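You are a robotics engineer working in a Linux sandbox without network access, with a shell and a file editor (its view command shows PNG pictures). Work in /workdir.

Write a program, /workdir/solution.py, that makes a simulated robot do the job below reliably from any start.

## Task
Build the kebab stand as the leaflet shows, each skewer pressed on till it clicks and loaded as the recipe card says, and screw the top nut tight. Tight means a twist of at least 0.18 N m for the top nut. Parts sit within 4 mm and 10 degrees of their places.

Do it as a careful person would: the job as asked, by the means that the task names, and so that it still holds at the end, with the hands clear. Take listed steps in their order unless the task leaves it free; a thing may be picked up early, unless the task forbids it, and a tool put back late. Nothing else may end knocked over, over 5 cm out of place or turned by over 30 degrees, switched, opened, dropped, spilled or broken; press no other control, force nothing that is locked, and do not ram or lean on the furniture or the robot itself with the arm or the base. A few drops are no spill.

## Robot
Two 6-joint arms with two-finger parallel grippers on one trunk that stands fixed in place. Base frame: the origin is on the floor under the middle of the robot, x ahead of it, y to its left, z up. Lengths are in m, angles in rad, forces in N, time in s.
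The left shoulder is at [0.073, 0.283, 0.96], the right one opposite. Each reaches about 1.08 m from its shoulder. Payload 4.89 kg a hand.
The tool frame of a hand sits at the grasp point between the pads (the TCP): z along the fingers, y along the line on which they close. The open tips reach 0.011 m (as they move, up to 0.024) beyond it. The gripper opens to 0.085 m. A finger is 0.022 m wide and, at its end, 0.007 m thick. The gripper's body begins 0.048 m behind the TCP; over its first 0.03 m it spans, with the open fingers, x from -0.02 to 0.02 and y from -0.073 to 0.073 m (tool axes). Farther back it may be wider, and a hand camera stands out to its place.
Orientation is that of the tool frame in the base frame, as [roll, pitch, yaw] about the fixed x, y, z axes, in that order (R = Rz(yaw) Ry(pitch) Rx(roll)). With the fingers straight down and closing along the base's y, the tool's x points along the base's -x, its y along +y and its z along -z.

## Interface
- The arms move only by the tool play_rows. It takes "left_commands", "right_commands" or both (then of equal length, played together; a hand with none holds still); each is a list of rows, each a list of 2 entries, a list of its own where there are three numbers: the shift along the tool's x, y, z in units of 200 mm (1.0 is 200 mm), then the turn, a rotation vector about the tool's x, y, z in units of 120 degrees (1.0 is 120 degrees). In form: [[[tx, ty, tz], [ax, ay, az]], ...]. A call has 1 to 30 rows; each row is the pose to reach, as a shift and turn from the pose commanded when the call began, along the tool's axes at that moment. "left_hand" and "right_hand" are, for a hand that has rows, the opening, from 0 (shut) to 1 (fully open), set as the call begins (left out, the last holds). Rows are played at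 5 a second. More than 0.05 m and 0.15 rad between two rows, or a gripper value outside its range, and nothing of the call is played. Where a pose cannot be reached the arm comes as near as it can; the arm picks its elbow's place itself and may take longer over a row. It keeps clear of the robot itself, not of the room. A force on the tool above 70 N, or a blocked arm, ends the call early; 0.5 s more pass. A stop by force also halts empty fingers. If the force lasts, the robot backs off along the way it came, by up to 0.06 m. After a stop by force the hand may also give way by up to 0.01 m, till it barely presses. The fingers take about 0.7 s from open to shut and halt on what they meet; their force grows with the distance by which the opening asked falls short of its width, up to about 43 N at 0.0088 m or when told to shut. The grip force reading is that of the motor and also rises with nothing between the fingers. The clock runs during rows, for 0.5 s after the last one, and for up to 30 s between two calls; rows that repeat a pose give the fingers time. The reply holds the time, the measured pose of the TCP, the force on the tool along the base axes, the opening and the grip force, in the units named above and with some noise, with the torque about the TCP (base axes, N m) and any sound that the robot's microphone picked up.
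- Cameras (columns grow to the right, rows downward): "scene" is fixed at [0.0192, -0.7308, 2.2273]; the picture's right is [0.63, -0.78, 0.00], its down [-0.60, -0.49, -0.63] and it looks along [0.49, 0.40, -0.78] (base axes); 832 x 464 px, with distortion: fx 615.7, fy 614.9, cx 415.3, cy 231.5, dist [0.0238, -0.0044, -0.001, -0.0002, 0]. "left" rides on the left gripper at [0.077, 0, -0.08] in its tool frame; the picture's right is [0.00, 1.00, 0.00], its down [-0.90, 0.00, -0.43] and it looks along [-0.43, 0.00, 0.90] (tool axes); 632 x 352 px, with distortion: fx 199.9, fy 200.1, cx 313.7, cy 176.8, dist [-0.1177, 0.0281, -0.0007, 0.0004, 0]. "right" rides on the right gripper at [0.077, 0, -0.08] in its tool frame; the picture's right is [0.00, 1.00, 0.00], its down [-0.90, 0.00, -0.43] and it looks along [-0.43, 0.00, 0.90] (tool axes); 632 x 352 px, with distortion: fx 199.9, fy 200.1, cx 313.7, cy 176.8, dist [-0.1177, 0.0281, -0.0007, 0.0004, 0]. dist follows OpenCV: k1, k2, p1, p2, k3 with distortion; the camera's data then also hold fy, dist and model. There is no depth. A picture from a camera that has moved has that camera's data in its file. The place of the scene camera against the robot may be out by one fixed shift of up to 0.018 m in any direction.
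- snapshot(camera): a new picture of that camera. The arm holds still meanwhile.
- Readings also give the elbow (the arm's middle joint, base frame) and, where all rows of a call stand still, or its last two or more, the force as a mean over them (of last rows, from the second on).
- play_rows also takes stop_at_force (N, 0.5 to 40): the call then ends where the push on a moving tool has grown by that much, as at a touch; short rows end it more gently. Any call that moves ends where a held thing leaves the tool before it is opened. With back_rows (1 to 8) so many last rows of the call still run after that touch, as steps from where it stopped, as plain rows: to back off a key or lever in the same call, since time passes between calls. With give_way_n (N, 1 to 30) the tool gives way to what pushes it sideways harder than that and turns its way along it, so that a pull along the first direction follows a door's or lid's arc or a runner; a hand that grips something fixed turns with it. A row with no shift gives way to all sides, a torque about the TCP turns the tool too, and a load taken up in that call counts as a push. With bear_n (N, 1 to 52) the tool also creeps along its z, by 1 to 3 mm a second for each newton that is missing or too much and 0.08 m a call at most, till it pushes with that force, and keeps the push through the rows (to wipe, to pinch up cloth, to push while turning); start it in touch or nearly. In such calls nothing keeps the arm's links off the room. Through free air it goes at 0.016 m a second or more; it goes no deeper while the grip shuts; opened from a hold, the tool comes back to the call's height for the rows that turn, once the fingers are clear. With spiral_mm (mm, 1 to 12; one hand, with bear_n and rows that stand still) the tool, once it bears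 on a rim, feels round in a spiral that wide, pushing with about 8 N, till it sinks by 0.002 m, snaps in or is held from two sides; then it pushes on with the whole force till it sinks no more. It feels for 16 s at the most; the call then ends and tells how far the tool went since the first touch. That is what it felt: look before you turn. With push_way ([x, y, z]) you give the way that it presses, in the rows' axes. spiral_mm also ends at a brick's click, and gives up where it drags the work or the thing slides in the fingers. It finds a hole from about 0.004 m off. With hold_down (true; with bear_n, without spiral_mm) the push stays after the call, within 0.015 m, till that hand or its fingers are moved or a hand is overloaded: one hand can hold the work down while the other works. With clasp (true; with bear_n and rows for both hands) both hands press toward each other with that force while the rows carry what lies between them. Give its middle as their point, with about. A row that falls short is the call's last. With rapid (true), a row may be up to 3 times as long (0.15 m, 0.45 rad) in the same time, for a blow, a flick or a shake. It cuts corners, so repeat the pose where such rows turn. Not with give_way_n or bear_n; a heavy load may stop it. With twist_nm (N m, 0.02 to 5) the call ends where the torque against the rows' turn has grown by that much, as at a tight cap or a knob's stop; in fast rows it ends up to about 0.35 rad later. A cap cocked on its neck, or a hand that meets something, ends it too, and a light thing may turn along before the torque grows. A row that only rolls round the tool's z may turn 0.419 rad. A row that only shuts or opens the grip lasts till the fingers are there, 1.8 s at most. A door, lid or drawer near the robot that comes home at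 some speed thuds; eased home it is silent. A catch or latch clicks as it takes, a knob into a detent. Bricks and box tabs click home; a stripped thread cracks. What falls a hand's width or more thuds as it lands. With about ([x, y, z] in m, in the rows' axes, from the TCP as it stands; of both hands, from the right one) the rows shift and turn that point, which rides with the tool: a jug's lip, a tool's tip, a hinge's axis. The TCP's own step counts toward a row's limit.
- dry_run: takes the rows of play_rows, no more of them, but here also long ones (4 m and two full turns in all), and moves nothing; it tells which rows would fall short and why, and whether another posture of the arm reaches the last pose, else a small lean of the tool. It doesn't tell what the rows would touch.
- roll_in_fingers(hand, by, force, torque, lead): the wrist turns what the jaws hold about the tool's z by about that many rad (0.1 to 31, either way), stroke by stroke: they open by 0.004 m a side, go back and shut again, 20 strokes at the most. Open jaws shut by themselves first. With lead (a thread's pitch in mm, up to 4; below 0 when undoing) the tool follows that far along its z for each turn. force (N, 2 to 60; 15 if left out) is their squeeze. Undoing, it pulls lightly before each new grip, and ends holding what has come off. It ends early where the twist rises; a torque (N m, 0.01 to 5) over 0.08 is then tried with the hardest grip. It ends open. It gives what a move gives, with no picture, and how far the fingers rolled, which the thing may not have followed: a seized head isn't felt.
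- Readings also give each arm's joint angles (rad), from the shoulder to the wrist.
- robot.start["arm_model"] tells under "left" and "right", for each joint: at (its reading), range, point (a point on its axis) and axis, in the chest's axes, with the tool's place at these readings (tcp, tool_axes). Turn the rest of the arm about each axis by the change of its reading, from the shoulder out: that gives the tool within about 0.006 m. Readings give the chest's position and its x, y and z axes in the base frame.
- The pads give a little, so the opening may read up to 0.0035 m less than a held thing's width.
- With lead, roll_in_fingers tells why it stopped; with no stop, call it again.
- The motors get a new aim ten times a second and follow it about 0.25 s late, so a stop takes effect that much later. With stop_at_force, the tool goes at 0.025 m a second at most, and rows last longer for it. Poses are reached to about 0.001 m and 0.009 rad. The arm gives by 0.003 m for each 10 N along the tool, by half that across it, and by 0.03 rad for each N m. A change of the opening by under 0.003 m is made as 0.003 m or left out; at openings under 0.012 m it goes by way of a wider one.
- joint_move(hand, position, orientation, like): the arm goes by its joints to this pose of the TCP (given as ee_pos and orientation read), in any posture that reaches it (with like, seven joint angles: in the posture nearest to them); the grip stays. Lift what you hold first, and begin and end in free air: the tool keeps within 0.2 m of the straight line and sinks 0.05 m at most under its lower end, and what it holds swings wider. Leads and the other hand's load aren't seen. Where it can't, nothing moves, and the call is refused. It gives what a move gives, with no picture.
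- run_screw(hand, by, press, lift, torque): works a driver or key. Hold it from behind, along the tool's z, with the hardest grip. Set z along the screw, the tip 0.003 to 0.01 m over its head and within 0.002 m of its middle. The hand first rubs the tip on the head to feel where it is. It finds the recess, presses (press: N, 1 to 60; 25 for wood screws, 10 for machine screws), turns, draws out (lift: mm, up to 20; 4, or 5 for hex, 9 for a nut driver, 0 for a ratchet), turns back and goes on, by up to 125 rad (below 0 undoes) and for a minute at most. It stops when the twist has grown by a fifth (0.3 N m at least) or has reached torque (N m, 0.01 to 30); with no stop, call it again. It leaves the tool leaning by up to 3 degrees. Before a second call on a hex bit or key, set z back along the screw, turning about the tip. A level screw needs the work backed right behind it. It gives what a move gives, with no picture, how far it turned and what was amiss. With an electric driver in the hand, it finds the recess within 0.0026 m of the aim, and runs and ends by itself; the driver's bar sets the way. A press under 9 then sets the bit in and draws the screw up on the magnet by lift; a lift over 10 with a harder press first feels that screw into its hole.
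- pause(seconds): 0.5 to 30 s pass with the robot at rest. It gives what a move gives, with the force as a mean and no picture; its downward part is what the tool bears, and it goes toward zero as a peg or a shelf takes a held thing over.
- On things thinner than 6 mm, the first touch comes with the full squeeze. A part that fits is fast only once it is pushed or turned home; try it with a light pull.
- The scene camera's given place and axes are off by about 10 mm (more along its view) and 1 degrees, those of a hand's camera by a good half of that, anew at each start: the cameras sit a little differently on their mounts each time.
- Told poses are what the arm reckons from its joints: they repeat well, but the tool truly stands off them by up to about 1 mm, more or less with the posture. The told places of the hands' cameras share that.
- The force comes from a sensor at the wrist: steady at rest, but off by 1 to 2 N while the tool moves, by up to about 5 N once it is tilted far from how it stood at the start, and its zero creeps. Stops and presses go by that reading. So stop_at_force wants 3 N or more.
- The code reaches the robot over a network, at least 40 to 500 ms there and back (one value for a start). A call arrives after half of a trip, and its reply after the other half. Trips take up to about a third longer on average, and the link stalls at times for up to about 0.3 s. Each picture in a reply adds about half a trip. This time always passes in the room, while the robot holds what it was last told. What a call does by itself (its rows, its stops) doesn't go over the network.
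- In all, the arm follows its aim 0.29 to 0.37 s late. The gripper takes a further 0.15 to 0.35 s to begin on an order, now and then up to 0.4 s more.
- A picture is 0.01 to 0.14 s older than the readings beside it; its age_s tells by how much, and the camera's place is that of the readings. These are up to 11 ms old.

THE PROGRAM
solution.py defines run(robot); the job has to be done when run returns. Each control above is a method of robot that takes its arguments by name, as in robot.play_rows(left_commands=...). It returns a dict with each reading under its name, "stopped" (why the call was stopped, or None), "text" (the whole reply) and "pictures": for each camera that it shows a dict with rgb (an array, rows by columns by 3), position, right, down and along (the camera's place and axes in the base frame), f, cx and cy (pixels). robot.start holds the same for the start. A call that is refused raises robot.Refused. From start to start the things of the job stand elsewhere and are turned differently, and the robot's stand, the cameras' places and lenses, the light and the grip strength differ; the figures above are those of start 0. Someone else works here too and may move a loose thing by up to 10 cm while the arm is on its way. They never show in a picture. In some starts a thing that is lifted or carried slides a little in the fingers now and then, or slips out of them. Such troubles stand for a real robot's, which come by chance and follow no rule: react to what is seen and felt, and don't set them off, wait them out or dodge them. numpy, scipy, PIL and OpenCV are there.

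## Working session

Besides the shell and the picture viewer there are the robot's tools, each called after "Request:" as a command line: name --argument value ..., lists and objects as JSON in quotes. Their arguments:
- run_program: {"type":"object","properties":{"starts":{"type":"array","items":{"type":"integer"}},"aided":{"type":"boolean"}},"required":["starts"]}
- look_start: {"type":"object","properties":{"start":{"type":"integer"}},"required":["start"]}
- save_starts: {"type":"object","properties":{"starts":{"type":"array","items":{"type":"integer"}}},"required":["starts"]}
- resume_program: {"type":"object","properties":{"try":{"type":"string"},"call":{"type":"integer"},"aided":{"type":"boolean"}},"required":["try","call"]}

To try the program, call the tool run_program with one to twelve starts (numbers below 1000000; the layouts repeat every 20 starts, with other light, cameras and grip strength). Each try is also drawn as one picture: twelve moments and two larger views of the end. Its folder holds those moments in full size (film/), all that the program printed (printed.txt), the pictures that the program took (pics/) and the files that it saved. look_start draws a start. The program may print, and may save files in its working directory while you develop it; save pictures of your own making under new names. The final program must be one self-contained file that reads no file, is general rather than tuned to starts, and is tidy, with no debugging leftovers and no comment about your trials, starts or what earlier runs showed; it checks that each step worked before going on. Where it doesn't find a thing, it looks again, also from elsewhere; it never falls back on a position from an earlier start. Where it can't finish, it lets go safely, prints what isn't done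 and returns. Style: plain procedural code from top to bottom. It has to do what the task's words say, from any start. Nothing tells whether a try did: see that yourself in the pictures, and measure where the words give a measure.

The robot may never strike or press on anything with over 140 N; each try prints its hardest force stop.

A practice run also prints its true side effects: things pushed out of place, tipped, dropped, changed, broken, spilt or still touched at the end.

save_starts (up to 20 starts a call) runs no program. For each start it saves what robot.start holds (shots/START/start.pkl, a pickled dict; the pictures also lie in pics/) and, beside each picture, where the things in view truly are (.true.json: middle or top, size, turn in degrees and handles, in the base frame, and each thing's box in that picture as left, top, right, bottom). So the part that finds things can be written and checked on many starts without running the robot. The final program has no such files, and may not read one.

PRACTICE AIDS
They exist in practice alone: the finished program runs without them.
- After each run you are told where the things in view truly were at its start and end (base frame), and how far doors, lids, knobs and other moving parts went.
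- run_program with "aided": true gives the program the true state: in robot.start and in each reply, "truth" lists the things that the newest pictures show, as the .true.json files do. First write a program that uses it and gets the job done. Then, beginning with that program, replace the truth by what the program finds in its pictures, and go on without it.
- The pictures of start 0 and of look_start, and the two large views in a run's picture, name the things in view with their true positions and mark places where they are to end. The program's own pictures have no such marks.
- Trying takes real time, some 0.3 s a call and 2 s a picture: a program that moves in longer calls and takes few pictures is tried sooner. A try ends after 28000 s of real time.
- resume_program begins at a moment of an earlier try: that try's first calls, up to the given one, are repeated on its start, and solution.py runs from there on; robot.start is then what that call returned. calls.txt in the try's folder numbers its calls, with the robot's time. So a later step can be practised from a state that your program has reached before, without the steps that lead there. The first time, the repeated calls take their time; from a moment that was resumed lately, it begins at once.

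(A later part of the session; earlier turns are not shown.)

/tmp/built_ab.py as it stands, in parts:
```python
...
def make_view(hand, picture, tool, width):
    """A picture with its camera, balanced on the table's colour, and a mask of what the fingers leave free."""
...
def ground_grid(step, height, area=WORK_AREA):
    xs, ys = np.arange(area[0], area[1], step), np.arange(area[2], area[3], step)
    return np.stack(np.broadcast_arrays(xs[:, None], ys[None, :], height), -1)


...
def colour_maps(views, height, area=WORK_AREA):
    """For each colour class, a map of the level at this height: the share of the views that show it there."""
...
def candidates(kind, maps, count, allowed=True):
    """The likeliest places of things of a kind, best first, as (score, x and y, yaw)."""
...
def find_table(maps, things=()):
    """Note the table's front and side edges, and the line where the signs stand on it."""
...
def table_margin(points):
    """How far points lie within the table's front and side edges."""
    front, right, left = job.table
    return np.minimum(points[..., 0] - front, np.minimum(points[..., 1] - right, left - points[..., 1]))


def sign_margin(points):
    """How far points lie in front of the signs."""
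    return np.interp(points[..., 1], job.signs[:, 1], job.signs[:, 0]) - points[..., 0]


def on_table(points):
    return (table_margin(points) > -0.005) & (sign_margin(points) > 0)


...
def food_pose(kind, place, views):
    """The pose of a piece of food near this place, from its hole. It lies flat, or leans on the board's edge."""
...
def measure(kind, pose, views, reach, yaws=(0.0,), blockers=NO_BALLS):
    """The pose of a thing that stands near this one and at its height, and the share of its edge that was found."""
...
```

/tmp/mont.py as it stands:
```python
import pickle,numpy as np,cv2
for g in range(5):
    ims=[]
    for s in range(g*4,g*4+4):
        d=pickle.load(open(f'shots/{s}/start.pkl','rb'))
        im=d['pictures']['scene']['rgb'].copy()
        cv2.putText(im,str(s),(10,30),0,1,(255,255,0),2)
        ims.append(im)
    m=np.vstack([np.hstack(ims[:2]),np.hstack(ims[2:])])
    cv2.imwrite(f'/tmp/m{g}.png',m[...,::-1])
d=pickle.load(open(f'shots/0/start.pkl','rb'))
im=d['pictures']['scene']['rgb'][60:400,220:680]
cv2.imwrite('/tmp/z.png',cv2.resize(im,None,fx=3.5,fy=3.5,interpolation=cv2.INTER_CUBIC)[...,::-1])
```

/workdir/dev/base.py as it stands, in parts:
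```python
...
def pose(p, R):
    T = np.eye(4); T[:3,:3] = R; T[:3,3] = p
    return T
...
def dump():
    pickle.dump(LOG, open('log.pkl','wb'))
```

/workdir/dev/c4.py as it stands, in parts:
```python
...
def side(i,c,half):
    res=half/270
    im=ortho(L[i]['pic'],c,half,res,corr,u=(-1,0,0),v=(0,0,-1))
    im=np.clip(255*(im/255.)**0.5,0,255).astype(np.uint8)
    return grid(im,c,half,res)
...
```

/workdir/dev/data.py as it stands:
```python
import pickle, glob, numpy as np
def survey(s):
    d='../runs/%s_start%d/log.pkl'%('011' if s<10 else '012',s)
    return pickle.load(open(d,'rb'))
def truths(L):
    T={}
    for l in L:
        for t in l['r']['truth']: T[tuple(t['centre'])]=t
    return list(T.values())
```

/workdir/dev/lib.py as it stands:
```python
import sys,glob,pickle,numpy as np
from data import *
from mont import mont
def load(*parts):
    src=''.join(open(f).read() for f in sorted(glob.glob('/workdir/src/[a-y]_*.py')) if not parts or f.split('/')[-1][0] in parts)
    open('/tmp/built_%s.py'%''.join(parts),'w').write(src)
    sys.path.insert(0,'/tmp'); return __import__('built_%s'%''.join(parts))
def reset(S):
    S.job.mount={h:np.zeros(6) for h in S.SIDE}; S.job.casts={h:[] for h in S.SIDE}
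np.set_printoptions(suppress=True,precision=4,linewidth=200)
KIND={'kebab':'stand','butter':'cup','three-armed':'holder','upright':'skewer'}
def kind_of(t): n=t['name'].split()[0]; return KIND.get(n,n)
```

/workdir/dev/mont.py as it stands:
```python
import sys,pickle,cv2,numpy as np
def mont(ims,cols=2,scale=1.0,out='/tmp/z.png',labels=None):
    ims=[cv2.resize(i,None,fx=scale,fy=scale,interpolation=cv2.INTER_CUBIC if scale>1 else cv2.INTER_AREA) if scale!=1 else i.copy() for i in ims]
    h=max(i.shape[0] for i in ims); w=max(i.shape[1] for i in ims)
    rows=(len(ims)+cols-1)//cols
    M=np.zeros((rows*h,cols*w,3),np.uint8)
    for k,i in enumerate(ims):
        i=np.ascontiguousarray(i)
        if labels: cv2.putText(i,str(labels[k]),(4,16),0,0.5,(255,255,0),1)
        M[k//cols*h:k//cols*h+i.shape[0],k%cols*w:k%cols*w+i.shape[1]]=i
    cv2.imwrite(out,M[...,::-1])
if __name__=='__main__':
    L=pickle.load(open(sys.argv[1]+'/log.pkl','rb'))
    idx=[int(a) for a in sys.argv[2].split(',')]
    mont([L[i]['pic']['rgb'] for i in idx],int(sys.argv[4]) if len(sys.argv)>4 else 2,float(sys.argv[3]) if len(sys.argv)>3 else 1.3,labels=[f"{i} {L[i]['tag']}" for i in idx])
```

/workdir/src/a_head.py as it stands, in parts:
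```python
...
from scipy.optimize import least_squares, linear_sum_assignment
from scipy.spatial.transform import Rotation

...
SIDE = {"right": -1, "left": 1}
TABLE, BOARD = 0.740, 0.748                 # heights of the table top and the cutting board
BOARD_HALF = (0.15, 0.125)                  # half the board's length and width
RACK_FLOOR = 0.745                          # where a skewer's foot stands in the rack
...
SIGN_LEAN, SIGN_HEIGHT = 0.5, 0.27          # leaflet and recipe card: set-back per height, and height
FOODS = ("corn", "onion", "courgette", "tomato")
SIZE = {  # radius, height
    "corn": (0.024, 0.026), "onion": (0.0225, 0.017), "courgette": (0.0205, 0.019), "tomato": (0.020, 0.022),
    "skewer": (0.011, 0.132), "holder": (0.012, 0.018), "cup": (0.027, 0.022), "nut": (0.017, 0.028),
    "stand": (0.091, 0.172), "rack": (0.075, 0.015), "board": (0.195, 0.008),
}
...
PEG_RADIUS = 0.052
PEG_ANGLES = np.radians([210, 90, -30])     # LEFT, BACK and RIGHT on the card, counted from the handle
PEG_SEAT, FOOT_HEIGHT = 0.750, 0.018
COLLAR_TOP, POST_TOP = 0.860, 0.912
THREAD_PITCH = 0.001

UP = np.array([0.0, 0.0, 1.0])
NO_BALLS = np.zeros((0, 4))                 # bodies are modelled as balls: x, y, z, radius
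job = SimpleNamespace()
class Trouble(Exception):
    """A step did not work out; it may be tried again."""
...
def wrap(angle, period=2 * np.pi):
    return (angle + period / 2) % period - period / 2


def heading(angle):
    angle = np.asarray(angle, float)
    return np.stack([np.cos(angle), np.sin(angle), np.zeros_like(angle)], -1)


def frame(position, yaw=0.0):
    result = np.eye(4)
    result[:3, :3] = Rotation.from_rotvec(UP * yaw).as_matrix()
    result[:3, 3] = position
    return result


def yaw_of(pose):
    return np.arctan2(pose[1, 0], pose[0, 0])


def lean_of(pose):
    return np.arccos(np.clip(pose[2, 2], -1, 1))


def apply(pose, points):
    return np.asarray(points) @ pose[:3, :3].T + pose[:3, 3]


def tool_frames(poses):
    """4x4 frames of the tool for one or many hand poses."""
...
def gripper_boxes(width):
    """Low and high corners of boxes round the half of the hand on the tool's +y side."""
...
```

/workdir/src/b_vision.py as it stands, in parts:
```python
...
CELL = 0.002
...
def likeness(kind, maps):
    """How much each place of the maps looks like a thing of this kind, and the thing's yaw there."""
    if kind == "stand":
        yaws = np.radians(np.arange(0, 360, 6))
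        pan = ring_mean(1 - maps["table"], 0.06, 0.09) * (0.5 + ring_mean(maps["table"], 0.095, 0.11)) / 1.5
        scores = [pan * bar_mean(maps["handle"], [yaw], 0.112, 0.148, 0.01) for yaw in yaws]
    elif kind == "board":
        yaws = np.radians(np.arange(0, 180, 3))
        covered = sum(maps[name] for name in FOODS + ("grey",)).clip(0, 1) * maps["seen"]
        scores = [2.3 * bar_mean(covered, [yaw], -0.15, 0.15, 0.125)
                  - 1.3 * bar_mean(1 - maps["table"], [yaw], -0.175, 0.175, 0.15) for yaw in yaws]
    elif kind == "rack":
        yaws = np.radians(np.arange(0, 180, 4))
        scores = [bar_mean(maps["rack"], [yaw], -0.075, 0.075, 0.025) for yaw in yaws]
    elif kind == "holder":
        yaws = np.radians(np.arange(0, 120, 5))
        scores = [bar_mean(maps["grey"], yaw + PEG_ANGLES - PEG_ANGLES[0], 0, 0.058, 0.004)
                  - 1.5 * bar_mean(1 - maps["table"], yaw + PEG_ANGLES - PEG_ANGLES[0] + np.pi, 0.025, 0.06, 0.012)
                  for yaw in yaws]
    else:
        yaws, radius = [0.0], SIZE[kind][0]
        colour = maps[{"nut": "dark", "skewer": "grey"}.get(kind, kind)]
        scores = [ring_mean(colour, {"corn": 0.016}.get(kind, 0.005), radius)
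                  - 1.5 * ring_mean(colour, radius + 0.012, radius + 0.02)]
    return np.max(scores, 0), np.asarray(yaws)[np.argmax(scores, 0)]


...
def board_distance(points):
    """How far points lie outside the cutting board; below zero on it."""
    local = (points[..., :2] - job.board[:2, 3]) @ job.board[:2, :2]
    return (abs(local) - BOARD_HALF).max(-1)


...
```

View /tmp/z.png

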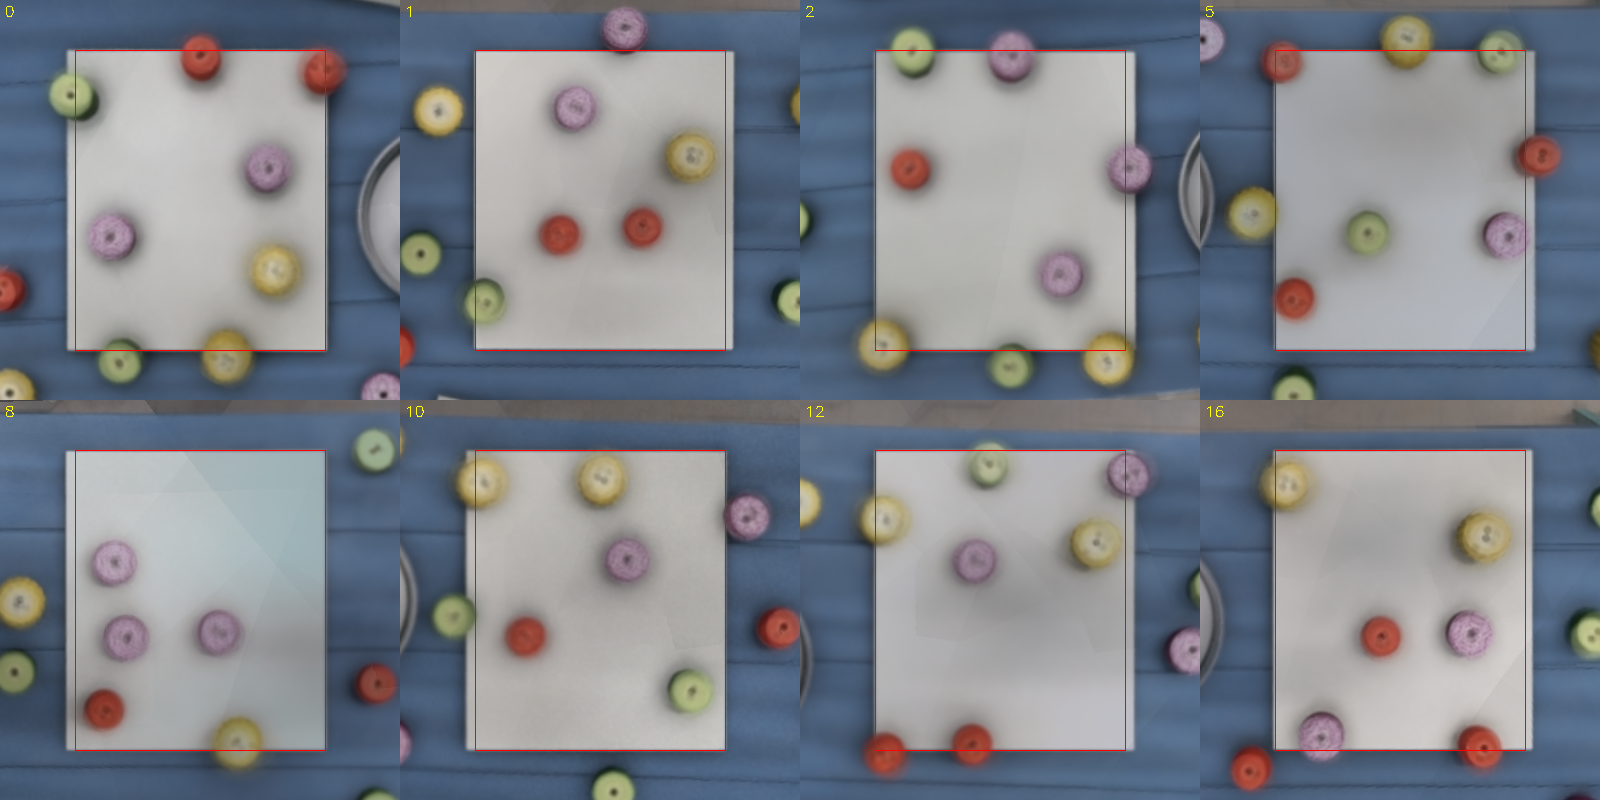

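```bash
cd /workdir; sed -i 's/BOARD_HALF = (0.15, 0.125) /BOARD_HALF = (0.15, 0.13)  /' src/a_head.py
sed -i 's/\[yaw\], -0.15, 0.15, 0.125)/[yaw], -0.15, 0.15, 0.13)/; s/-0.175, 0.175, 0.15)/-0.175, 0.175, 0.155)/' src/b_vision.py
cat > src/c_plan.py <<'E'


# ---------------------------------------------------------------- room for the arm

GRIP = {  # height of the grip on the thing, its depth beyond the TCP, opening to come with, opening to hold with
    "skewer": (0.087, 0.0, 0.021, 0.0), "holder": (0.015, 0.015, 0.040, 0.0),
    "cup": (0.012, 0.015, 0.068, 0.048), "nut": (0.020, 0.015, 0.048, 0.0),
    **{kind: (0.013, 0.015, 2 * SIZE[kind][0] + 0.013, 2 * SIZE[kind][0] - 0.003) for kind in FOODS},
}
HOVER = 0.045                               # how far over a grip the hand stops to look
PARKED = {hand: np.array([0.5, 0.5 * side, 1.05, 0.0, 0.0]) for hand, side in SIDE.items()}


def row_of_balls(start, end, radius):
    count = 2 + int(np.linalg.norm(np.subtract(end, start)) / max(radius, 0.005))
    return np.insert(np.linspace(start, end, count), 3, radius, 1)


def ring_of_balls(ring, height, radius):
    count = 2 + int(2 * np.pi * ring / max(1.3 * radius, 0.007))
    return np.insert(ring * heading(np.arange(count) * 2 * np.pi / count) + height * UP, 3, radius, 1)


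def balls_of(kind, pose):
    """Balls that make up a thing at this pose."""
    radius, height = SIZE[kind]
    if kind == "stand":
        parts = [ring_of_balls(0.089, 0.016, 0.005), row_of_balls((0.1, 0, 0.012), (0.14, 0, 0.012), 0.014),
                 row_of_balls((0, 0, 0), (0, 0, height - 0.003), 0.003), [(0, 0, COLLAR_TOP - TABLE - 0.004, 0.009)]]
    elif kind == "rack":
        parts = [row_of_balls((-0.068, y, 0.007), (0.068, y, 0.007), 0.009) for y in (-0.018, 0.018)]
    elif kind == "skewer":
        parts = [row_of_balls((0, 0, 0.02), (0, 0, height - 0.003), 0.003), [(0, 0, 0.011, radius)]]
    elif kind == "holder":
        parts = [row_of_balls((0, 0, 0.002), 0.057 * heading(step * 2 * np.pi / 3), 0.004) for step in range(3)]
        parts.append([(0, 0, 0.009, radius)])
    else:
        parts = [ring_of_balls(radius - 0.006, level, 0.006) for level in (0.006, height - 0.006)]
        parts.append([(0, 0, height / 2, height / 2)])
    balls = np.concatenate(parts)
    return np.column_stack([apply(pose, balls[:, :3]), balls[:, 3]])


def sign_balls():
    """Balls along the faces of the signs, which lean back and may overhang to the side."""
    parts = []
    for height in np.arange(0.005, SIGN_HEIGHT, 0.02):
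        foot = ndimage.minimum_filter1d(job.signs[:, 0], 1 + 2 * int(0.2 * height / CELL))
        face = np.broadcast_arrays(foot + SIGN_LEAN * height + 0.016, job.signs[:, 1], TABLE + height - 0.007, 0.016)
        parts.append(np.column_stack(face)[::9])
    return np.concatenate(parts)


def obstacles(without=None):
    things = [thing for thing in job.things if thing is not without and thing is not job.held]
    return np.concatenate([sign_balls()] + [balls_of(thing.kind, thing.pose) for thing in things])


def arm_layout(hand, poses):
    """For each hand pose, whether the arm reaches it, and points along the middle of its wrist and forearm."""
    tools = tool_frames(poses)
    along, shoulder = tools[:, :3, 2], job.shoulder[hand]
    wrist = tools[:, :3, 3] - 0.242 * along
    distance = np.linalg.norm((wrist - shoulder)[:, :2], axis=1)
    azimuth = np.arctan2(*(wrist - shoulder)[:, 1::-1].T) + SIDE[hand] * np.arcsin(np.minimum(0.134 / distance, 1))
    across = heading(azimuth + np.pi / 2)
    link = np.cross(along, across)
    link /= np.linalg.norm(link, axis=1, keepdims=True)
    knuckle = wrist - 0.1 * link
    forearm_end = knuckle + SIDE[hand] * 0.134 * across
    span = np.linalg.norm(forearm_end - shoulder, axis=1, keepdims=True)
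    back = (shoulder - forearm_end) / span
    bend = np.arccos(np.clip((span ** 2 + 0.392 ** 2 - 0.425 ** 2) / (2 * 0.392 * span), -1, 1))
    forearm = np.cos(bend) * back + np.sin(bend) * np.cross(across, back)
    roll = np.arctan2(np.sum(link * tools[:, :3, 1], 1), -np.sum(link * tools[:, :3, 0], 1))
    roll = poses[:, 3] - azimuth + wrap(-roll - poses[:, 3] + azimuth)
    reached = (span[:, 0] < 0.808) & (span[:, 0] > 0.25) & (abs(roll) < 2.95) & (SIDE[hand] * poses[:, 1] > -0.33)
    points = [wrist + 0.05 * along, wrist, knuckle, (knuckle + forearm_end) / 2]
    points += [forearm_end + length * forearm for length in (0, 0.07, 0.14, 0.21, 0.28)]
    return reached, np.stack(points, 1)


def clearance(hand, poses, width, balls, load=NO_BALLS):
    """For each hand pose, the room that the hand, the arm and the load (in the tool's frame) leave; -1 if out of reach."""
    reached, arm = arm_layout(hand, poses)
    room = np.full(len(poses), -1.0)
    if not reached.any():
        return room
    tools, arm = tool_frames(poses[reached]), arm[reached]
    low, high = gripper_boxes(width)
    corners = np.where(np.array(list(itertools.product((0, 1), repeat=3)))[:, None], low, high).reshape(-1, 3)
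    corners = np.concatenate([corners, corners * [1, -1, 1], load[:, :3] - load[:, 3:] * [0, 0, 0.5]])
    outer = np.einsum("pij,cj->pci", tools[:, :3, :3], corners) + tools[:, None, :3, 3]
    floor = np.where(board_distance(outer) < 0.003, BOARD, TABLE)
    gaps = [4 * (outer[..., 2] - floor).min(1), arm[..., 2].min(1) - 0.065 - BOARD]

    tall = balls[balls[:, 2] > arm[..., 2].min() - 0.12]
    gaps.append((cdist(arm.reshape(-1, 3), tall[:, :3]) - tall[:, 3]).reshape(len(arm), -1).min(1, initial=1) - 0.065)
    near = balls[cdist(tools[:, :3, 3] - 0.05 * tools[:, :3, 2], balls[:, :3]).min(0) < 0.16]
    local = np.einsum("pbi,pij->pbj", near[:, :3] - tools[:, None, :3, 3], tools[:, :3, :3]).astype(np.float32)
    for ball in load:
        gaps.append((np.linalg.norm(local - ball[:3], axis=-1) - near[:, 3]).min(1, initial=1) - ball[3])
    local[..., 1] = abs(local[..., 1])
    for box in zip(low, high):
        gaps.append((np.linalg.norm(local - local.clip(*box), axis=-1) - near[:, 3]).min(1, initial=1))
    room[reached] = np.min(gaps, 0)
    return room


def between(start, end, step=0.015):
    """Evenly spaced hand poses from one to the other."""
    return np.linspace(start, end, 2 + int(way_length(start, end) / step))


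def way_length(start, end):
    change = np.subtract(end, start)
    return np.hypot(np.linalg.norm(change[..., :3], axis=-1), 0.15 * np.linalg.norm(change[..., 3:], axis=-1))


def plan_way(hand, start, goal, width, load):
    """The corners of a short way with room to spare from one hand pose to another."""
    balls = obstacles()
    nodes = [start, goal]
    for end, other in ((start, goal), (goal, start)):
        inward = (job.shoulder[hand] - end[:3]) * [1, 1, 0]
        inward /= np.linalg.norm(inward)
        for rise, back in itertools.product((0.0, 0.03, 0.07, 0.12, 0.17, 0.22), (0.0, 0.04, 0.1, 0.2)):
            place = end[:3] + rise * UP + back * inward
            nodes += [[*place, *end[3:]], [*place, *other[3:]]]
    nodes = np.array(nodes)
    room = clearance(hand, nodes, width, balls, load)
    usable = (room > 0.003) & (nodes[:, 2] < 1.15)
    usable[:2] = True
    nodes, room = nodes[usable], room[usable]
    queue, done = [(0.0, 0.0, [0])], set()
    while queue:
        _, length, route = heapq.heappop(queue)
        if route[-1] in done:
            continue
        if len(route) > 1:
            poses = between(*nodes[route[-2:]])
            wanted = np.minimum(room[0] + 0.2 * way_length(poses, start), room[1] + 0.2 * way_length(poses, goal))
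            if np.any(clearance(hand, poses, width, balls, load) < np.minimum(wanted - 0.002, 0.025)):
                continue
        if route[-1] == 1:
            return nodes[route[1:]]
        done.add(route[-1])
        for index, node in enumerate(nodes):
            total = length + way_length(nodes[route[-1]], node) + 0.05
            heapq.heappush(queue, (total + 1.5 * way_length(node, goal), total, route + [index]))
    raise Trouble(f"the {hand} hand has no clear way to where it has to go")
E
sed -i 's/^from scipy.spatial.transform import Rotation/from scipy.spatial.distance import cdist\nfrom scipy.spatial.transform import Rotation/' src/a_head.py
cd dev; cat > p1.py <<'E'
from lib import *
S=load('a','b','c')
st=pickle.load(open('../shots/0/start.pkl','rb')); print([k for k in st if k!='pictures']); print(st['arm_model']['right'].keys() if hasattr(st['arm_model']['right'],'keys') else st['arm_model']['right'])
print(st['arm_model']['right'])
E
python3 p1.py; python3 v3.py
```

```text
['stopped', 'text', 'clock', 'left_ee_pos', 'left_orientation', 'left_wrist_force', 'left_ft_torque', 'left_gripper_width', 'left_gripper_force', 'left_joint angles', 'left_elbow', 'right_ee_pos', 'right_orientation', 'right_wrist_force', 'right_ft_torque', 'right_gripper_width', 'right_gripper_force', 'right_joint angles', 'right_elbow', 'chest position', 'chest axes', 'arm_model']
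dict_keys(['at', 'range', 'point', 'axis', 'slides', 'tcp', 'tool_axes'])
{'at': [0.1946, 0.04119, 0.0, 1.727, 1.76907, 1.57062, 0.19443], 'range': [[-2.96706, 2.96706], [-1.65806, 1.95477], [0.0, 0.0], [0.03491, 2.86234], [-1.15192, 4.76475], [-2.96706, 2.96706], [-3.05433, 3.05433]], 'point': [[0.06, -0.42, 0.0], [0.0333, -0.2846, 0.0], [0.0333, -0.2846, 0.0], [0.0758, -0.4097, 0.4246], [0.453, -0.3354, 0.3478], [0.4284, -0.2108, 0.3478], [0.5266, -0.1914, 0.2479]], 'axis': [[0.0, 0.0, 1.0], [-0.1934, 0.9811, 0.0], [0.0, 0.0, 0.0], [-0.1934, 0.9811, 0.0], [0.1934, -0.9811, 0.0], [-0.9811, -0.1934, -0.001], [0.0009, 0.0004, -1.0]], 'slides': [False, False, False, False, False, False, False], 'tcp': [0.5267, -0.1914, 0.1058], 'tool_axes': [[-1.0, -0.0001, -0.0009], [-0.0001, 1.0, 0.0004], [0.0009, 0.0004, -1.0]]}
0 [-5.3  -1.4  -0.4   0.74] t 6.0 0.4 True cor t20 l17 bd5 [-0.2  0.1  0.2]|cou t18 l17 bd9 [ 1.1 -0.6  0.1]
1 [-0.1  -0.6  -0.2   0.85] t 5.6 0.4 True oni t12 l17 bd17 [-0.2 -0.  -0.2]
2 [-3.5  -0.    0.1   0.75] t 5.9 0.4 True cor t17 l17 bd7 [ 0.3  0.1 -0.6]|cou t15 l17 bd14 [ 1.1  0.4 -0.4]
3 [-1.5  -0.2  -0.1   0.83] t 5.8 0.3 True cou t22 l17 bd5 [-0.9 -0.1  0.1]
4 [-2.6   0.3   0.2   0.79] t 5.6 0.4 True 
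5 [-2.2  -1.3  -0.    0.78] t 5.8 0.4 True cor t18 l17 bd6 [ 0.3  0.8 -1.4]|cor t11 l17 bd21 [ 0.7  1.1 -0.6]|cou t0 l0 bd40 [2.2 0.9 0.5]
6 [-2.7  -1.2  -0.6   0.86] t 5.9 0.4 True cor t14 l17 bd12 [ 1.3 -0.4  0.9]
7 [ 1.6  -0.6  -0.1   0.85] t 5.7 0.4 True oni t14 l17 bd13 [-0.9 -1.   1.2]|cou t15 l17 bd12 [ 0.6 -0.2  1. ]
8 [ 1.2 -1.9 -0.1  0.9] t 5.6 0.4 True 
9 [-1.4  -0.2  -0.    0.84] t 5.7 0.4 True cor t14 l17 bd11 [ 0.4 -0.2  0.9]|cor t17 l17 bd6 [0.6 0.6 0.3]
10 [-1.7  -0.8  -1.2   0.87] t 5.5 0.4 True oni t12 l17 bd19 [ 0.1 -0.6 -0.3]|cou t16 l17 bd11 [-0.2  0.1 -0.3]
11 [-2.9 -0.6 -0.   0.8] t 5.7 0.4 True cor t13 l17 bd14 [ 0.2 -1.5 -0.1]|tom t23 l17 bd9 [-0.7  0.3 -1.2]
12 [-5.2  -1.3  -1.2   0.79] t 5.5 0.4 True 
13 [ 0.2  -0.    0.1   0.78] t 5.7 0.4 True tom t21 l17 bd9 [ 0.5  0.2 -1.8]
14 [ 1.6  0.7 -0.   0.8] t 5.4 0.4 True cor t18 l17 bd6 [ 0.4  0.8 -0.8]|cou t13 l17 bd18 [-0.3  0.9 -0.5]
15 [-3.4   0.4   0.    0.84] t 5.8 0.4 True oni t13 l17 bd15 [-0.1 -0.4  0.8]|tom t0 l0 bd63 [-1.3 -2.3  0. ]|tom t27 l17 bd7 [-1.9 -1.4 -0.2]
16 [-3.   -2.   -0.3   0.75] t 5.6 0.4 True 
17 [-0.3  -0.   -0.1   0.86] t 5.6 0.4 True oni t14 l17 bd13 [ 1.   0.6 -0.2]|cou t21 l17 bd6 [ 0.3 -0.2 -0.8]|tom t19 l17 bd12 [ 1.6  0.2 -0.9]
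18 [ 1.    0.2  -0.1   0.91] t 5.5 0.4 True cor t18 l17 bd6 [-0.2 -0.2 -0.3]|cou t0 l17 bd25 [-4.2 -0.2  3.1]
19 [ 0.5   0.3  -0.    0.83] t 5.5 0.4 True cou t23 l17 bd4 [-0.7 -0.  -0.5]
[0.0319 0.0258 0.25  ] [0.6854 0.5807 0.25  ]
```

```bash
cd /workdir; cat >> src/c_plan.py <<'E'


# ---------------------------------------------------------------- choosing how to take a thing

TILTS = np.radians([0, -5, 5, -10, 10, -15, 15, -22, 22, -30, -38, -46])
YAWS = np.radians(np.arange(-210, 211, 10))
STROKE = np.pi / 3                          # the nut is turned by whole flats


def grip_poses(kind, places, yaws, tilt):
    """Hand poses that hold a thing which stands at these places, as [place, yaw, 5]."""
    height, depth = GRIP[kind][:2]
    poses = np.zeros((len(places), len(yaws), 5))
    poses[..., 3], poses[..., 4] = yaws, tilt
    poses[..., :3] = np.array(places)[:, None] + (height + 0.008 * abs(np.sin(tilt)) * (depth > 0)) * UP
    poses[..., :3] -= depth * tool_frames(poses)[..., :3, 2]
    return poses


def way_down_costs(hand, kind, poses, balls):
    """The cost of coming down through grip poses as far as each of them; infinite where there is no room."""
    room = np.minimum(*[clearance(hand, poses.reshape(-1, 5), max(width, 0.004), balls) for width in GRIP[kind][2:]])
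    room = np.minimum.accumulate(room.reshape(poses.shape[:2]))
    return np.where(room > 0.002, 2 * np.clip(1 - room / 0.014, 0, 1) ** 2 + 0.05 * abs(poses[..., 3]), np.inf)


def pick_options(hand, thing, tilt, balls):
    """The grips on a thing, one for each yaw, and their costs."""
    place, yaws = apply(thing.pose, [0, 0, SIZE[thing.kind][1] / 2]), YAWS
    leaning = lean_of(thing.pose) > 0.1
    place[2] = BOARD - 0.002 if leaning else thing.pose[2, 3]
    if thing.kind == "nut":
        yaws = wrap(yaw_of(thing.pose) + STROKE / 2, STROKE) + STROKE * np.arange(-3, 4)
    poses = grip_poses(thing.kind, place + np.outer([HOVER, HOVER / 2, 0], UP), yaws, tilt)
    costs = way_down_costs(hand, thing.kind, poses, balls)[-1]
    costs += 2 * leaning * np.sin(yaws - yaw_of(thing.pose)) ** 2
    costs += 0.5 * (thing.kind == "holder") * (1 - np.cos(3 * (yaws + np.pi - yaw_of(thing.pose))))
    return poses[-1], costs


def place_options(hand, kind, goal, yaws, tilt, balls):
    """For each yaw, the best height at which to let go of a thing at its goal, and the cost."""
    heights = np.linspace(goal.entry + 0.015, goal.release[0], 2 + int((goal.entry - goal.release[0]) / 0.008))
    places = [(*goal.place, height) for height in heights]
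    costs = way_down_costs(hand, kind, grip_poses(kind, places, yaws, tilt), balls)
    costs += np.where(heights > goal.release[1] + 1e-6, np.inf, 20 * (heights - heights[-1]))[:, None]
    if kind == "nut":
        costs += way_down_costs(hand, kind, grip_poses(kind, places, yaws - STROKE, tilt), balls)
    if goal.on_stand:
        eyes = np.append(goal.place, TABLE) - 0.077 * heading(yaws)
        costs += 3 * np.linalg.norm(eyes - job.stand.pose[:3, 3], axis=1)
        costs += 0.25 * (1 + np.cos(yaws - yaw_of(job.stand.pose)))
    return heights[costs.argmin(0)], costs.min(0)


def plan_carry(thing, goal, hands=SIDE):
    """The cheapest way to take a thing and bring it to a goal with one hand, or None."""
    balls, best = obstacles(thing), SimpleNamespace(cost=np.inf)
    for tilt, hand in itertools.product(TILTS, hands):
        cost = 3 * abs(tilt) + 0.1 * (hand != job.hand) - 0.5 * SIDE[hand] * (thing.pose[1, 3] + goal.place[1])
        if cost > best.cost:
            continue
        grips, pick_costs = pick_options(hand, thing, tilt, balls)
        if np.isinf(pick_costs).all():
            continue
        yaws = YAWS
        if thing.kind == "holder" and goal.on_stand:
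            yaws = YAWS + wrap(goal.yaw - yaw_of(thing.pose), YAWS[1] - YAWS[0])
        releases, place_costs = place_options(hand, thing.kind, goal, yaws, tilt, balls)
        turns = yaws - grips[:, 3, None]
        costs = cost + pick_costs[:, None] + place_costs + 0.1 * abs(turns)
        if thing.kind == "holder" and goal.on_stand:
            costs[abs(wrap(turns - goal.yaw + yaw_of(thing.pose), 2 * np.pi / 3)) > 0.01] = np.inf
        pick, place = np.unravel_index(costs.argmin(), costs.shape)
        if costs.min() < best.cost:
            best = SimpleNamespace(cost=costs.min(), hand=hand, grip=grips[pick], yaw=yaws[place], tilt=tilt,
                                   release=releases[place], goal=goal)
    return best if best.cost < np.inf else None


def stand_goal(kind, peg=None):
    """Where a thing goes on the stand: the height at which it meets its rod, its seat, and where to let it go."""
    place, yaw = job.stand.pose[:2, 3], yaw_of(job.stand.pose) + PEG_ANGLES[0]
    if peg is not None:
        place = apply(job.stand.pose, PEG_RADIUS * heading(PEG_ANGLES[peg]))[:2]
    if kind == "skewer":
        entry, seat = PEG_TOP, PEG_SEAT
    elif kind in FOODS:
        entry = PEG_SEAT + SIZE["skewer"][1]
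        seat = PEG_SEAT + FOOT_HEIGHT + sum(SIZE[thing.kind][1] for thing in job.things
                                            if thing.kind in FOODS and thing.peg == peg)
    else:
        entry = POST_TOP
        seat = COLLAR_TOP + sum(SIZE[part][1] for part in POST_PARTS[:POST_PARTS.index(kind)])
    release = (seat - 0.003 * (kind == "skewer"),) * 2
    if kind in FOODS:
        release = (max(seat + 0.003, 0.81), entry - 0.035)
    return SimpleNamespace(place=place, yaw=yaw, entry=entry, seat=seat, release=release, on_stand=True, peg=peg)


def free_spots(thing):
    """Goals on the flat table or board with room all round them, those near the stand and the robot first."""
    spots = ground_grid(0.02, 0.76).reshape(-1, 3)
    balls, radius = obstacles(thing), 0.06 if thing.kind == "holder" else SIZE[thing.kind][0]
    room = (cdist(spots, balls[:, :3]) - balls[:, 3]).min(1) - radius
    edge = board_distance(spots)
    free = (room > 0.02) & (table_margin(spots) > radius + 0.025) & (sign_margin(spots) > 0.08)
    free &= (edge > radius + 0.01) | (edge < -radius - 0.005)
    free &= np.linalg.norm(spots[:, :2] - job.stand.pose[:2, 3], axis=1) > 0.12
    cost = np.linalg.norm(spots - [0.7, 0.05, 0.76], axis=1) + 0.5 * np.linalg.norm(spots - thing.pose[:3, 3], axis=1)
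    goals = []
    for index in np.argsort(cost - 4 * np.minimum(room, 0.05)):
        if free[index] and all(np.linalg.norm(spots[index, :2] - goal.place) > 0.05 for goal in goals):
            level = BOARD if edge[index] < 0 else TABLE
            goals.append(SimpleNamespace(place=spots[index, :2], entry=level + 0.015, seat=level,
                                         release=(level, level), on_stand=False))
    return goals


def plan_step(pieces, goal):
    """Which of these things to take and how: straight to the goal, or else to a spot from where that can be done."""
    plans = [(plan_carry(thing, goal), thing) for thing in pieces if lean_of(thing.pose) < 0.1]
    plans = [(plan, thing) for plan, thing in plans if plan]
    if plans:
        return min(plans, key=lambda pair: pair[0].cost)
    for thing in pieces:
        pose = thing.pose
        for spot in free_spots(thing)[:12]:
            plan = plan_carry(thing, spot)
            thing.pose = frame([*spot.place, spot.seat], yaw_of(pose))
            onward = plan and plan_carry(thing, goal)
            thing.pose = pose
            if onward:
                return plan, thing
    raise Trouble(f"no hand can bring the {pieces[0].kind} to its place")
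E
python3 - <<'E'
p='/workdir/src/a_head.py'; s=open(p).read()
s=s.replace("PEG_SEAT, FOOT_HEIGHT = 0.750, 0.018","PEG_TOP, PEG_SEAT, FOOT_HEIGHT = 0.760, 0.750, 0.018")
s=s.replace("THREAD_PITCH = 0.001",'POST_PARTS = ("holder", "cup", "nut")\nTHREAD_PITCH = 0.001')
open(p,'w').write(s)
E
cd dev; cat > v5.py <<'E'
from lib import *
from types import SimpleNamespace as NS
S=load('a','b')
for s in range(20):
    reset(S); L=survey(s); J=S.job
    V=[S.make_view(l['cam'],l['pic'],l['T'],0.085) for l in L]
    J.mount=pickle.load(open('/tmp/mount%d.pkl'%s,'rb'))[0]
    maps=S.colour_maps(V,0.76); low=S.colour_maps(V,0.743); _,p,y=S.candidates('board',low,1)[0]
    J.board,q=S.measure('board',S.frame([*p,S.TABLE],y),V,0.012,np.radians([-3,-1.5,0,1.5,3])); S.find_table(low); things=[]
    for k in S.FOODS:
        for sc,p,y in S.candidates(k,maps,3,S.on_table(maps['grid'])): things.append(NS(kind=k,pose=S.food_pose(k,p,V),peg=None))
    for k in ('stand','rack','holder','cup','nut'):
        sc,p,y=S.candidates(k,low if k=='holder' else maps,1,S.on_table(maps['grid']))[0]; P=S.frame([*p,0.74],y)
        if k!='rack': P,q=S.measure(k,P,V,0.008,{'nut':np.radians(np.arange(0,60,6)),'cup':(0,)}.get(k,np.radians([-4,-2,0,2,4])))
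        else: things+=[NS(kind='skewer',pose=P@S.frame([0.05*i,0,0.005]),peg=None) for i in(-1,0,1)]
        things.append(NS(kind=k,pose=P,peg=None))
    S.find_table(low,things)
    pickle.dump((things,J.signs,J.board,J.table),open('/tmp/world%d.pkl'%s,'wb'))
E
python3 v5.py; cat > p1.py <<'E'
from lib import *
S=load('a','b','c'); S.job.shoulder={h:np.array([0.06,0.42*s,0.96]) for h,s in S.SIDE.items()}
import re
for l in survey(3):
    h=l['cam']; p=np.array(eval(l['tag']),float)[None]; ok,pts=S.arm_layout(h,p); d=(pts[0,5]-pts[0,4])/0.07
    az=l['q'][0]
    print(h,p[0],ok,'q',l['q'],'elbow',(pts[0,4]+0.392*d).round(3))
src=open('/tmp/built_abc.py').read().replace("    reached = (span","    print('roll',roll,'az',azimuth)\n    reached = (span"); g={}; exec(src,g); g['job'].shoulder=S.job.shoulder
for l in survey(3): g['arm_layout'](l['cam'],np.array(eval(l['tag']),float)[None]); print('   ',l['q'][0],l['q'][6])
print(S.arm_layout('right',np.array([[0.5267,-0.1912,1.0658,0,0]]))[1])
E
python3 p1.py | cut -c1-170
```

```text
right [ 0.68 -0.52  1.03  0.    0.  ] [ True] q [-0.374, 0.318, 0.0, 1.491, 1.808, 1.573, -0.375] elbow [ 0.183 -0.469  1.364]
right [ 0.78 -0.32  1.    0.    0.  ] [ True] q [-0.045, 0.571, 0.0, 1.194, 1.765, 1.574, -0.047] elbow [ 0.29  -0.431  1.318]
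right [ 0.7  -0.12  1.03  0.    0.1 ] [ True] q [0.257, 0.456, 0.0, 1.321, 1.876, 1.595, 0.257] elbow [ 0.242 -0.372  1.341]
right [ 0.72  0.02  1.   -0.9   0.  ] [ True] q [0.419, 0.754, 0.0, 0.885, 1.639, 1.571, 1.316] elbow [ 0.326 -0.302  1.27 ]
right [ 0.72  0.02  0.98 -1.9  -0.1 ] [ True] q [0.396, 0.709, 0.0, 1.037, 1.813, 1.497, 2.299] elbow [ 0.315 -0.313  1.283]
right [0.72 0.05 0.98 0.   0.35] [ True] q [0.503, 0.668, 0.0, 1.204, 2.178, 1.74, 0.475] elbow [ 0.29  -0.293  1.294]
right [0.72 0.05 0.98 1.2  0.  ] [ True] q [0.452, 0.81, 0.0, 0.84, 1.649, 1.566, -0.747] elbow [ 0.337 -0.285  1.253]
right [ 0.74  0.05  0.98  2.2  -0.1 ] [ True] q [0.471, 0.869, 0.0, 0.74, 1.62, 1.667, -1.728] elbow [ 0.349 -0.273  1.235]
right [ 0.78  0.05  0.98  3.   -0.5 ] [ True] q [0.503, 0.771, 0.0, 1.087, 2.269, 1.859, -2.562] elbow [ 0.32  -0.277  1.264]
left [0.68 0.42 1.03 0.   0.  ] [ True] q [-0.218, 0.298, 0.0, 1.515, 1.813, 1.571, -0.22] elbow [0.182 0.447 1.366]
left [0.74 0.28 1.   0.9  0.  ] [ True] q [0.01, 0.492, 0.0, 1.316, 1.805, 1.573, 0.904] elbow [0.26  0.418 1.335]
left [ 0.76  0.25  0.98  1.9  -0.1 ] [ True] q [0.019, 0.536, 0.0, 1.314, 1.887, 1.475, 1.918] elbow [0.278 0.416 1.325]
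left [0.78 0.15 1.02 0.   0.75] [ True] q [0.234, 0.476, 0.0, 1.649, 2.862, 1.731, 0.173] elbow [0.25  0.375 1.337]
left [0.76 0.05 1.   0.   0.  ] [ True] q [0.316, 0.744, 0.0, 0.906, 1.653, 1.567, 0.316] elbow [0.335 0.33  1.271]
left [ 0.76  0.22  0.98 -1.2   0.  ] [ True] q [0.091, 0.581, 0.0, 1.23, 1.815, 1.566, -1.11] elbow [0.294 0.398 1.314]
left [ 0.78  0.22  0.98 -2.2  -0.1 ] [ True] q [0.119, 0.616, 0.0, 1.187, 1.852, 1.655, -2.086] elbow [0.304 0.391 1.307]
left [ 0.84  0.22  0.98 -3.   -0.5 ] [ True] q [0.122, 0.606, 0.0, 1.393, 2.478, 1.696, -2.909] elbow [0.3   0.391 1.309]
roll [0.3749] az [-0.3749]
    -0.374 -0.375
roll [0.0474] az [-0.0474]
    -0.045 -0.047
roll [-0.2552] az [0.2564]
    0.257 0.257
roll [-1.3183] az [0.4183]
    0.419 1.316
roll [-2.2976] az [0.3951]
    0.396 2.299
roll [-0.4765] az [0.5025]
    0.503 0.475
roll [0.7473] az [0.4527]
    0.452 -0.747
roll [1.7296] az [0.4711]
    0.471 -1.728
roll [2.5579] az [0.5035]
    0.503 -2.562
roll [-0.2178] az [0.2178]
    -0.218 -0.22
roll [0.9088] az [-0.0088]
    0.01 0.904
roll [1.9206] az [-0.0189]
    0.019 1.918
roll [0.1726] az [-0.2339]
    0.234 0.173
roll [0.3162] az [-0.3162]
    0.316 0.316
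roll [-1.1068] az [-0.0932]
    0.091 -1.11
roll [-2.0829] az [-0.1193]
    0.119 -2.086
roll [-2.9093] az [-0.1217]
    0.122 -2.909
[[[ 0.5267 -0.1912  1.2578]
  [ 0.5267 -0.1912  1.3078]
  [ 0.4286 -0.2106  1.3078]
  [ 0.4416 -0.2763  1.3078]
  [ 0.4546 -0.342   1.3078]
  [ 0.3872 -0.3553  1.3215]
  [ 0.3199 -0.3687  1.3352]
  [ 0.2525 -0.382   1.349 ]
  [ 0.1852 -0.3953  1.3627]]]
```

```bash
cd /workdir/dev; cat > p2.py <<'E'
from lib import *
import time
S=load('a','b','c'); J=S.job; J.shoulder={h:np.array([0.06,0.42*s,0.96]) for h,s in S.SIDE.items()}
REC=[['corn','onion','courgette','tomato'],['onion','courgette','tomato','corn'],['courgette','tomato','corn','onion']]
for s in [int(a) for a in sys.argv[1:]] or range(20):
    J.things,J.signs,J.board,J.table=pickle.load(open('/tmp/world%d.pkl'%s,'rb')); J.held=None; J.hand='right'
    J.stand=[t for t in J.things if t.kind=='stand'][0]; t0=time.time(); out=[]; at=dict(S.PARKED); tw=0
    for t in J.things: t.placed=False
    steps=[('skewer',p) for p in range(3)]+[(REC[p][l],p) for l in range(4) for p in range(3)]+[(k,None) for k in S.POST_PARTS]
    for kind,peg in steps:
        while True:
            goal=S.stand_goal(kind,peg); P=[t for t in J.things if t.kind==kind and not t.placed]
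            try: plan,t=S.plan_step(P,goal)
            except S.Trouble as e:
                out.append('FAIL:'+kind+str(peg)); t=P[0]; t.pose=S.frame([*goal.place,goal.seat],goal.yaw); t.placed=True; t.peg=peg; break
            g=plan.goal; h=plan.hand; J.hand=h; t1=time.time()
            hov=plan.grip+[0,0,S.HOVER,0,0]; over=S.grip_poses(kind,[(*g.place,g.entry+0.015)],[plan.yaw],plan.tilt)[0,0]
            L=S.balls_of(kind,np.linalg.inv(S.tool_frames(plan.grip))@t.pose)
            try:
                n1=len(S.plan_way(h,at[h],hov,S.GRIP[kind][2],S.NO_BALLS)); J.held=t; n2=len(S.plan_way(h,hov,over,S.GRIP[kind][2],L))
            except S.Trouble as e: n1=n2=9; out.append('NOWAY%d'%(J.held is not None))
            J.held=None; at[h]=over+[0,0,0.02,0,0]; tw+=time.time()-t1
            out.append('%s%s%s%d/%.1f'%('' if g.on_stand else '*',kind[:3],h[0].upper(),np.degrees(plan.tilt).round(),plan.cost))
            t.pose=S.frame([*g.place,g.seat],goal.yaw if g.on_stand else S.yaw_of(t.pose))
            if g.on_stand: t.placed=True; t.peg=peg; break
    print(s,J.stand.pose[:2,3].round(2),'t %.0f/%.0f'%(time.time()-t0,tw),' '.join(out),flush=True)
E
(python3 p2.py 0 1 2 3 4 5 6 7 8 9 > /tmp/p2a.txt 2>&1 &) ; timeout 550 python3 p2.py 10 11 12 13 14 15 16 17 18 19 > /tmp/p2b.txt 2>&1; cat /tmp/p2a.txt /tmp/p2b.txt
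```

```text
0 [0.85 0.  ] t 39/5 NOWAY0 skeR0/0.8 NOWAY0 skeL-46/4.3 NOWAY0 skeR5/1.0 NOWAY0 corL0/0.8 oniL10/1.7 couL5/1.7 oniL0/1.0 couR-46/5.0 tomL0/1.5 *couL0/0.4 couL0/1.6 tomL15/2.0 corL0/1.1 tomL-22/1.6 *corL0/-0.2 corL10/1.3 oniL0/1.0 FAIL:holderNone cupR5/0.5 FAIL:nutNone
1 [ 0.78 -0.11] t 55/4 NOWAY0 skeR-5/0.5 NOWAY0 skeR-5/0.5 NOWAY0 skeR5/0.7 corR0/0.8 oniR0/1.2 couL0/1.3 oniL5/1.3 couR0/1.4 tomL0/1.5 couL10/1.5 tomL10/2.0 corL0/0.8 tomL15/1.3 corL10/1.2 *oniL0/-0.1 oniL0/0.9 FAIL:holderNone cupR0/0.1 FAIL:nutNone
2 [ 0.84 -0.07] t 42/6 NOWAY0 skeR-5/0.6 NOWAY0 skeR0/0.9 skeR5/0.9 corL0/0.9 oniR5/1.5 couL10/2.1 oniL0/1.1 couL22/2.8 tomL10/2.1 *couL0/-0.2 couL0/1.2 tomR15/2.5 corR0/1.1 tomR-22/2.1 *corL0/0.2 corR5/1.1 oniL15/1.8 FAIL:holderNone cupR0/0.1 FAIL:nutNone
3 [ 0.73 -0.17] t 66/6 NOWAY0 skeR-5/0.5 NOWAY0 skeR-5/0.5 NOWAY0 skeR5/0.7 corR0/0.9 oniR0/0.9 couL5/2.0 oniL0/1.1 couL10/2.0 tomR0/1.6 *couR0/0.0 couR0/1.2 tomR0/1.4 corR5/1.3 tomL0/0.9 corR5/1.2 oniR0/0.9 FAIL:holderNone cupR0/-0.0 FAIL:nutNone
4 [ 0.75 -0.02] t 70/4 NOWAY0 skeR-5/0.6 NOWAY0 skeR-5/0.7 NOWAY0 skeR-5/0.8 corL0/0.9 oniL0/1.0 couL0/1.5 oniL0/1.1 couL0/1.3 tomL0/1.6 couL0/1.3 tomL0/1.4 corL0/1.1 tomL-5/1.1 corL0/0.9 oniL0/1.0 FAIL:holderNone cupR0/0.5 FAIL:nutNone
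5 [ 0.84 -0.02] t 46/5 NOWAY0 skeR-5/0.6 NOWAY0 skeR5/1.5 skeR5/0.9 corL5/1.1 oniL15/1.8 couL5/1.7 oniL0/1.1 couL15/2.0 tomL5/1.8 couL-30/2.4 tomL15/2.1 *corL0/-0.2 corR0/1.3 tomL0/0.9 *corL0/0.1 corR10/1.4 FAIL:onion2 FAIL:holderNone cupR0/0.1 FAIL:nutNone
6 [ 0.74 -0.07] t 69/7 NOWAY0 skeR-5/0.6 NOWAY0 skeR-5/0.7 NOWAY0 skeR5/0.8 corL0/0.8 oniL0/1.1 couL0/1.5 oniL0/1.0 couL0/1.3 tomL0/1.5 couR10/1.8 tomR0/1.4 corR0/1.1 tomL0/0.8 *corL0/-0.1 corL0/0.7 oniR0/1.0 FAIL:holderNone cupR0/0.2 FAIL:nutNone
7 [ 0.73 -0.17] t 63/6 NOWAY0 skeR-5/0.4 NOWAY0 skeR-5/0.5 NOWAY0 skeR5/0.7 corR0/0.8 oniR0/1.2 couR0/1.5 oniL0/1.2 couL15/2.0 tomR5/1.9 *couL0/0.0 couR0/1.3 tomL15/2.2 corR0/1.2 tomL-15/1.6 corR5/0.9 *oniL0/-0.0 oniR0/1.1 FAIL:holderNone cupR0/0.0 FAIL:nutNone
10 [ 0.79 -0.02] t 59/5 NOWAY0 skeR-5/0.6 NOWAY0 skeR-5/0.7 NOWAY0 skeR5/0.9 corL0/0.9 oniL5/1.3 couL0/1.4 oniL-10/1.5 couL5/1.5 tomL0/1.4 *couL0/0.0 couL0/1.2 tomL5/1.5 corL0/1.1 tomL0/0.8 corR0/0.8 *oniL0/0.0 oniL0/1.0 FAIL:holderNone cupR0/0.2 FAIL:nutNone
11 [ 0.86 -0.19] t 43/3 NOWAY0 skeR-5/0.4 NOWAY0 skeR-5/0.6 NOWAY0 skeR10/0.8 corR0/0.7 oniR0/1.2 couR0/1.4 *oniL0/-0.1 oniR0/1.1 couL22/2.5 tomL22/2.4 *couL22/1.0 couR0/1.2 tomL22/2.6 corR0/1.2 *tomL0/-0.0 tomR0/0.8 *corL0/0.1 corR0/0.9 oniL22/1.8 FAIL:holderNone cupR0/0.1 FAIL:nutNone
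12 [ 0.84 -0.03] t 48/4 NOWAY0 skeR-5/0.7 NOWAY0 skeR5/1.5 NOWAY0 skeR5/0.9 corL0/0.8 oniL15/1.7 couR0/1.6 oniL0/1.0 couL15/1.9 tomL-5/1.9 couL0/1.2 tomL15/2.1 corR0/1.2 FAIL:tomato0 corR10/1.3 oniL-5/1.3 FAIL:holderNone cupR0/0.2 FAIL:nutNone
13 [ 0.9  -0.16] t 49/5 FAIL:skewer0 NOWAY0 skeR-5/0.4 NOWAY0 skeR5/0.6 corR10/1.3 oniR0/1.0 couR0/1.2 oniR10/1.5 *couL0/-0.1 couR0/1.4 tomR0/1.5 couL-46/5.0 tomR22/2.6 corR0/1.0 NOWAY0 *tomL-38/2.4 tomR10/1.2 *corL0/-0.1 corR0/0.8 oniL22/1.8 FAIL:holderNone cupR0/0.1 FAIL:nutNone
14 [0.74 0.03] t 69/5 NOWAY0 skeR-5/0.7 NOWAY0 skeR-5/0.8 NOWAY0 skeR5/0.9 corL0/0.7 oniL0/0.9 couL0/1.4 oniL0/1.0 couL0/1.2 tomL0/1.4 *couL0/-0.2 couL0/1.1 tomL0/1.3 corL0/1.2 tomL0/0.8 *corL0/-0.3 corL0/0.6 oniL0/1.0 FAIL:holderNone cupR0/0.4 FAIL:nutNone
15 [ 0.92 -0.17] t 45/4 FAIL:skewer0 NOWAY0 skeR-5/0.5 NOWAY0 skeR5/0.6 corR15/1.5 oniR0/1.1 couR5/1.6 *oniR0/0.2 oniR15/1.7 couR-30/2.7 tomL22/2.5 *couL22/1.0 couR15/1.7 *tomL0/-0.1 tomR0/1.5 corL22/2.0 *tomL0/-0.1 tomR15/1.3 corR-46/3.0 oniL22/1.8 FAIL:holderNone cupR5/0.3 FAIL:nutNone
16 [0.84 0.03] t 43/5 NOWAY0 skeR0/0.9 NOWAY0 skeL5/1.8 skeR5/1.0 corL0/0.8 oniL10/1.5 couL0/1.3 oniL-5/1.2 couL10/1.7 tomL0/1.5 couR15/2.0 tomL10/1.9 corL0/1.1 tomL-15/1.4 corL10/1.2 oniL22/1.7 FAIL:holderNone cupR5/0.5 FAIL:nutNone
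17 [ 0.86 -0.02] t 39/4 NOWAY0 skeR-5/0.5 NOWAY0 skeR-46/4.6 NOWAY0 skeR5/0.8 corL0/0.8 oniL15/1.9 couL-10/2.0 oniL0/1.0 couL-38/3.9 tomL-10/2.1 *couL0/-0.2 couL0/1.2 tomL15/2.1 corR0/1.2 *tomL15/0.8 tomL0/0.9 corL15/1.4 *oniL0/0.1 oniR0/1.2 FAIL:holderNone cupR5/0.4 FAIL:nutNone
18 [ 0.84 -0.12] t 50/14 NOWAY0 skeR-5/0.5 NOWAY0 skeR0/0.8 NOWAY0 skeR5/0.8 corR0/0.9 oniR0/1.0 couR22/2.3 oniL-5/1.3 couL-46/4.2 tomR5/2.0 *couL15/0.7 couR0/1.4 tomR22/2.8 NOWAY1 corL-38/3.8 NOWAY0 tomL-30/2.1 *corL0/-0.2 corR0/0.8 oniL22/2.0 FAIL:holderNone cupR0/0.2 FAIL:nutNone
19 [0.81 0.01] t 58/6 NOWAY0 skeR-5/0.6 NOWAY0 skeL0/1.2 NOWAY0 skeR5/1.0 NOWAY0 corL0/0.7 oniL5/1.2 couL0/1.3 oniL0/0.9 couL5/1.5 tomL0/1.5 *couL0/-0.1 couL0/1.2 tomL5/1.6 corL0/1.0 tomL-22/2.3 corL5/0.9 oniL0/1.1 FAIL:holderNone cupR0/0.3 FAIL:nutNone
```

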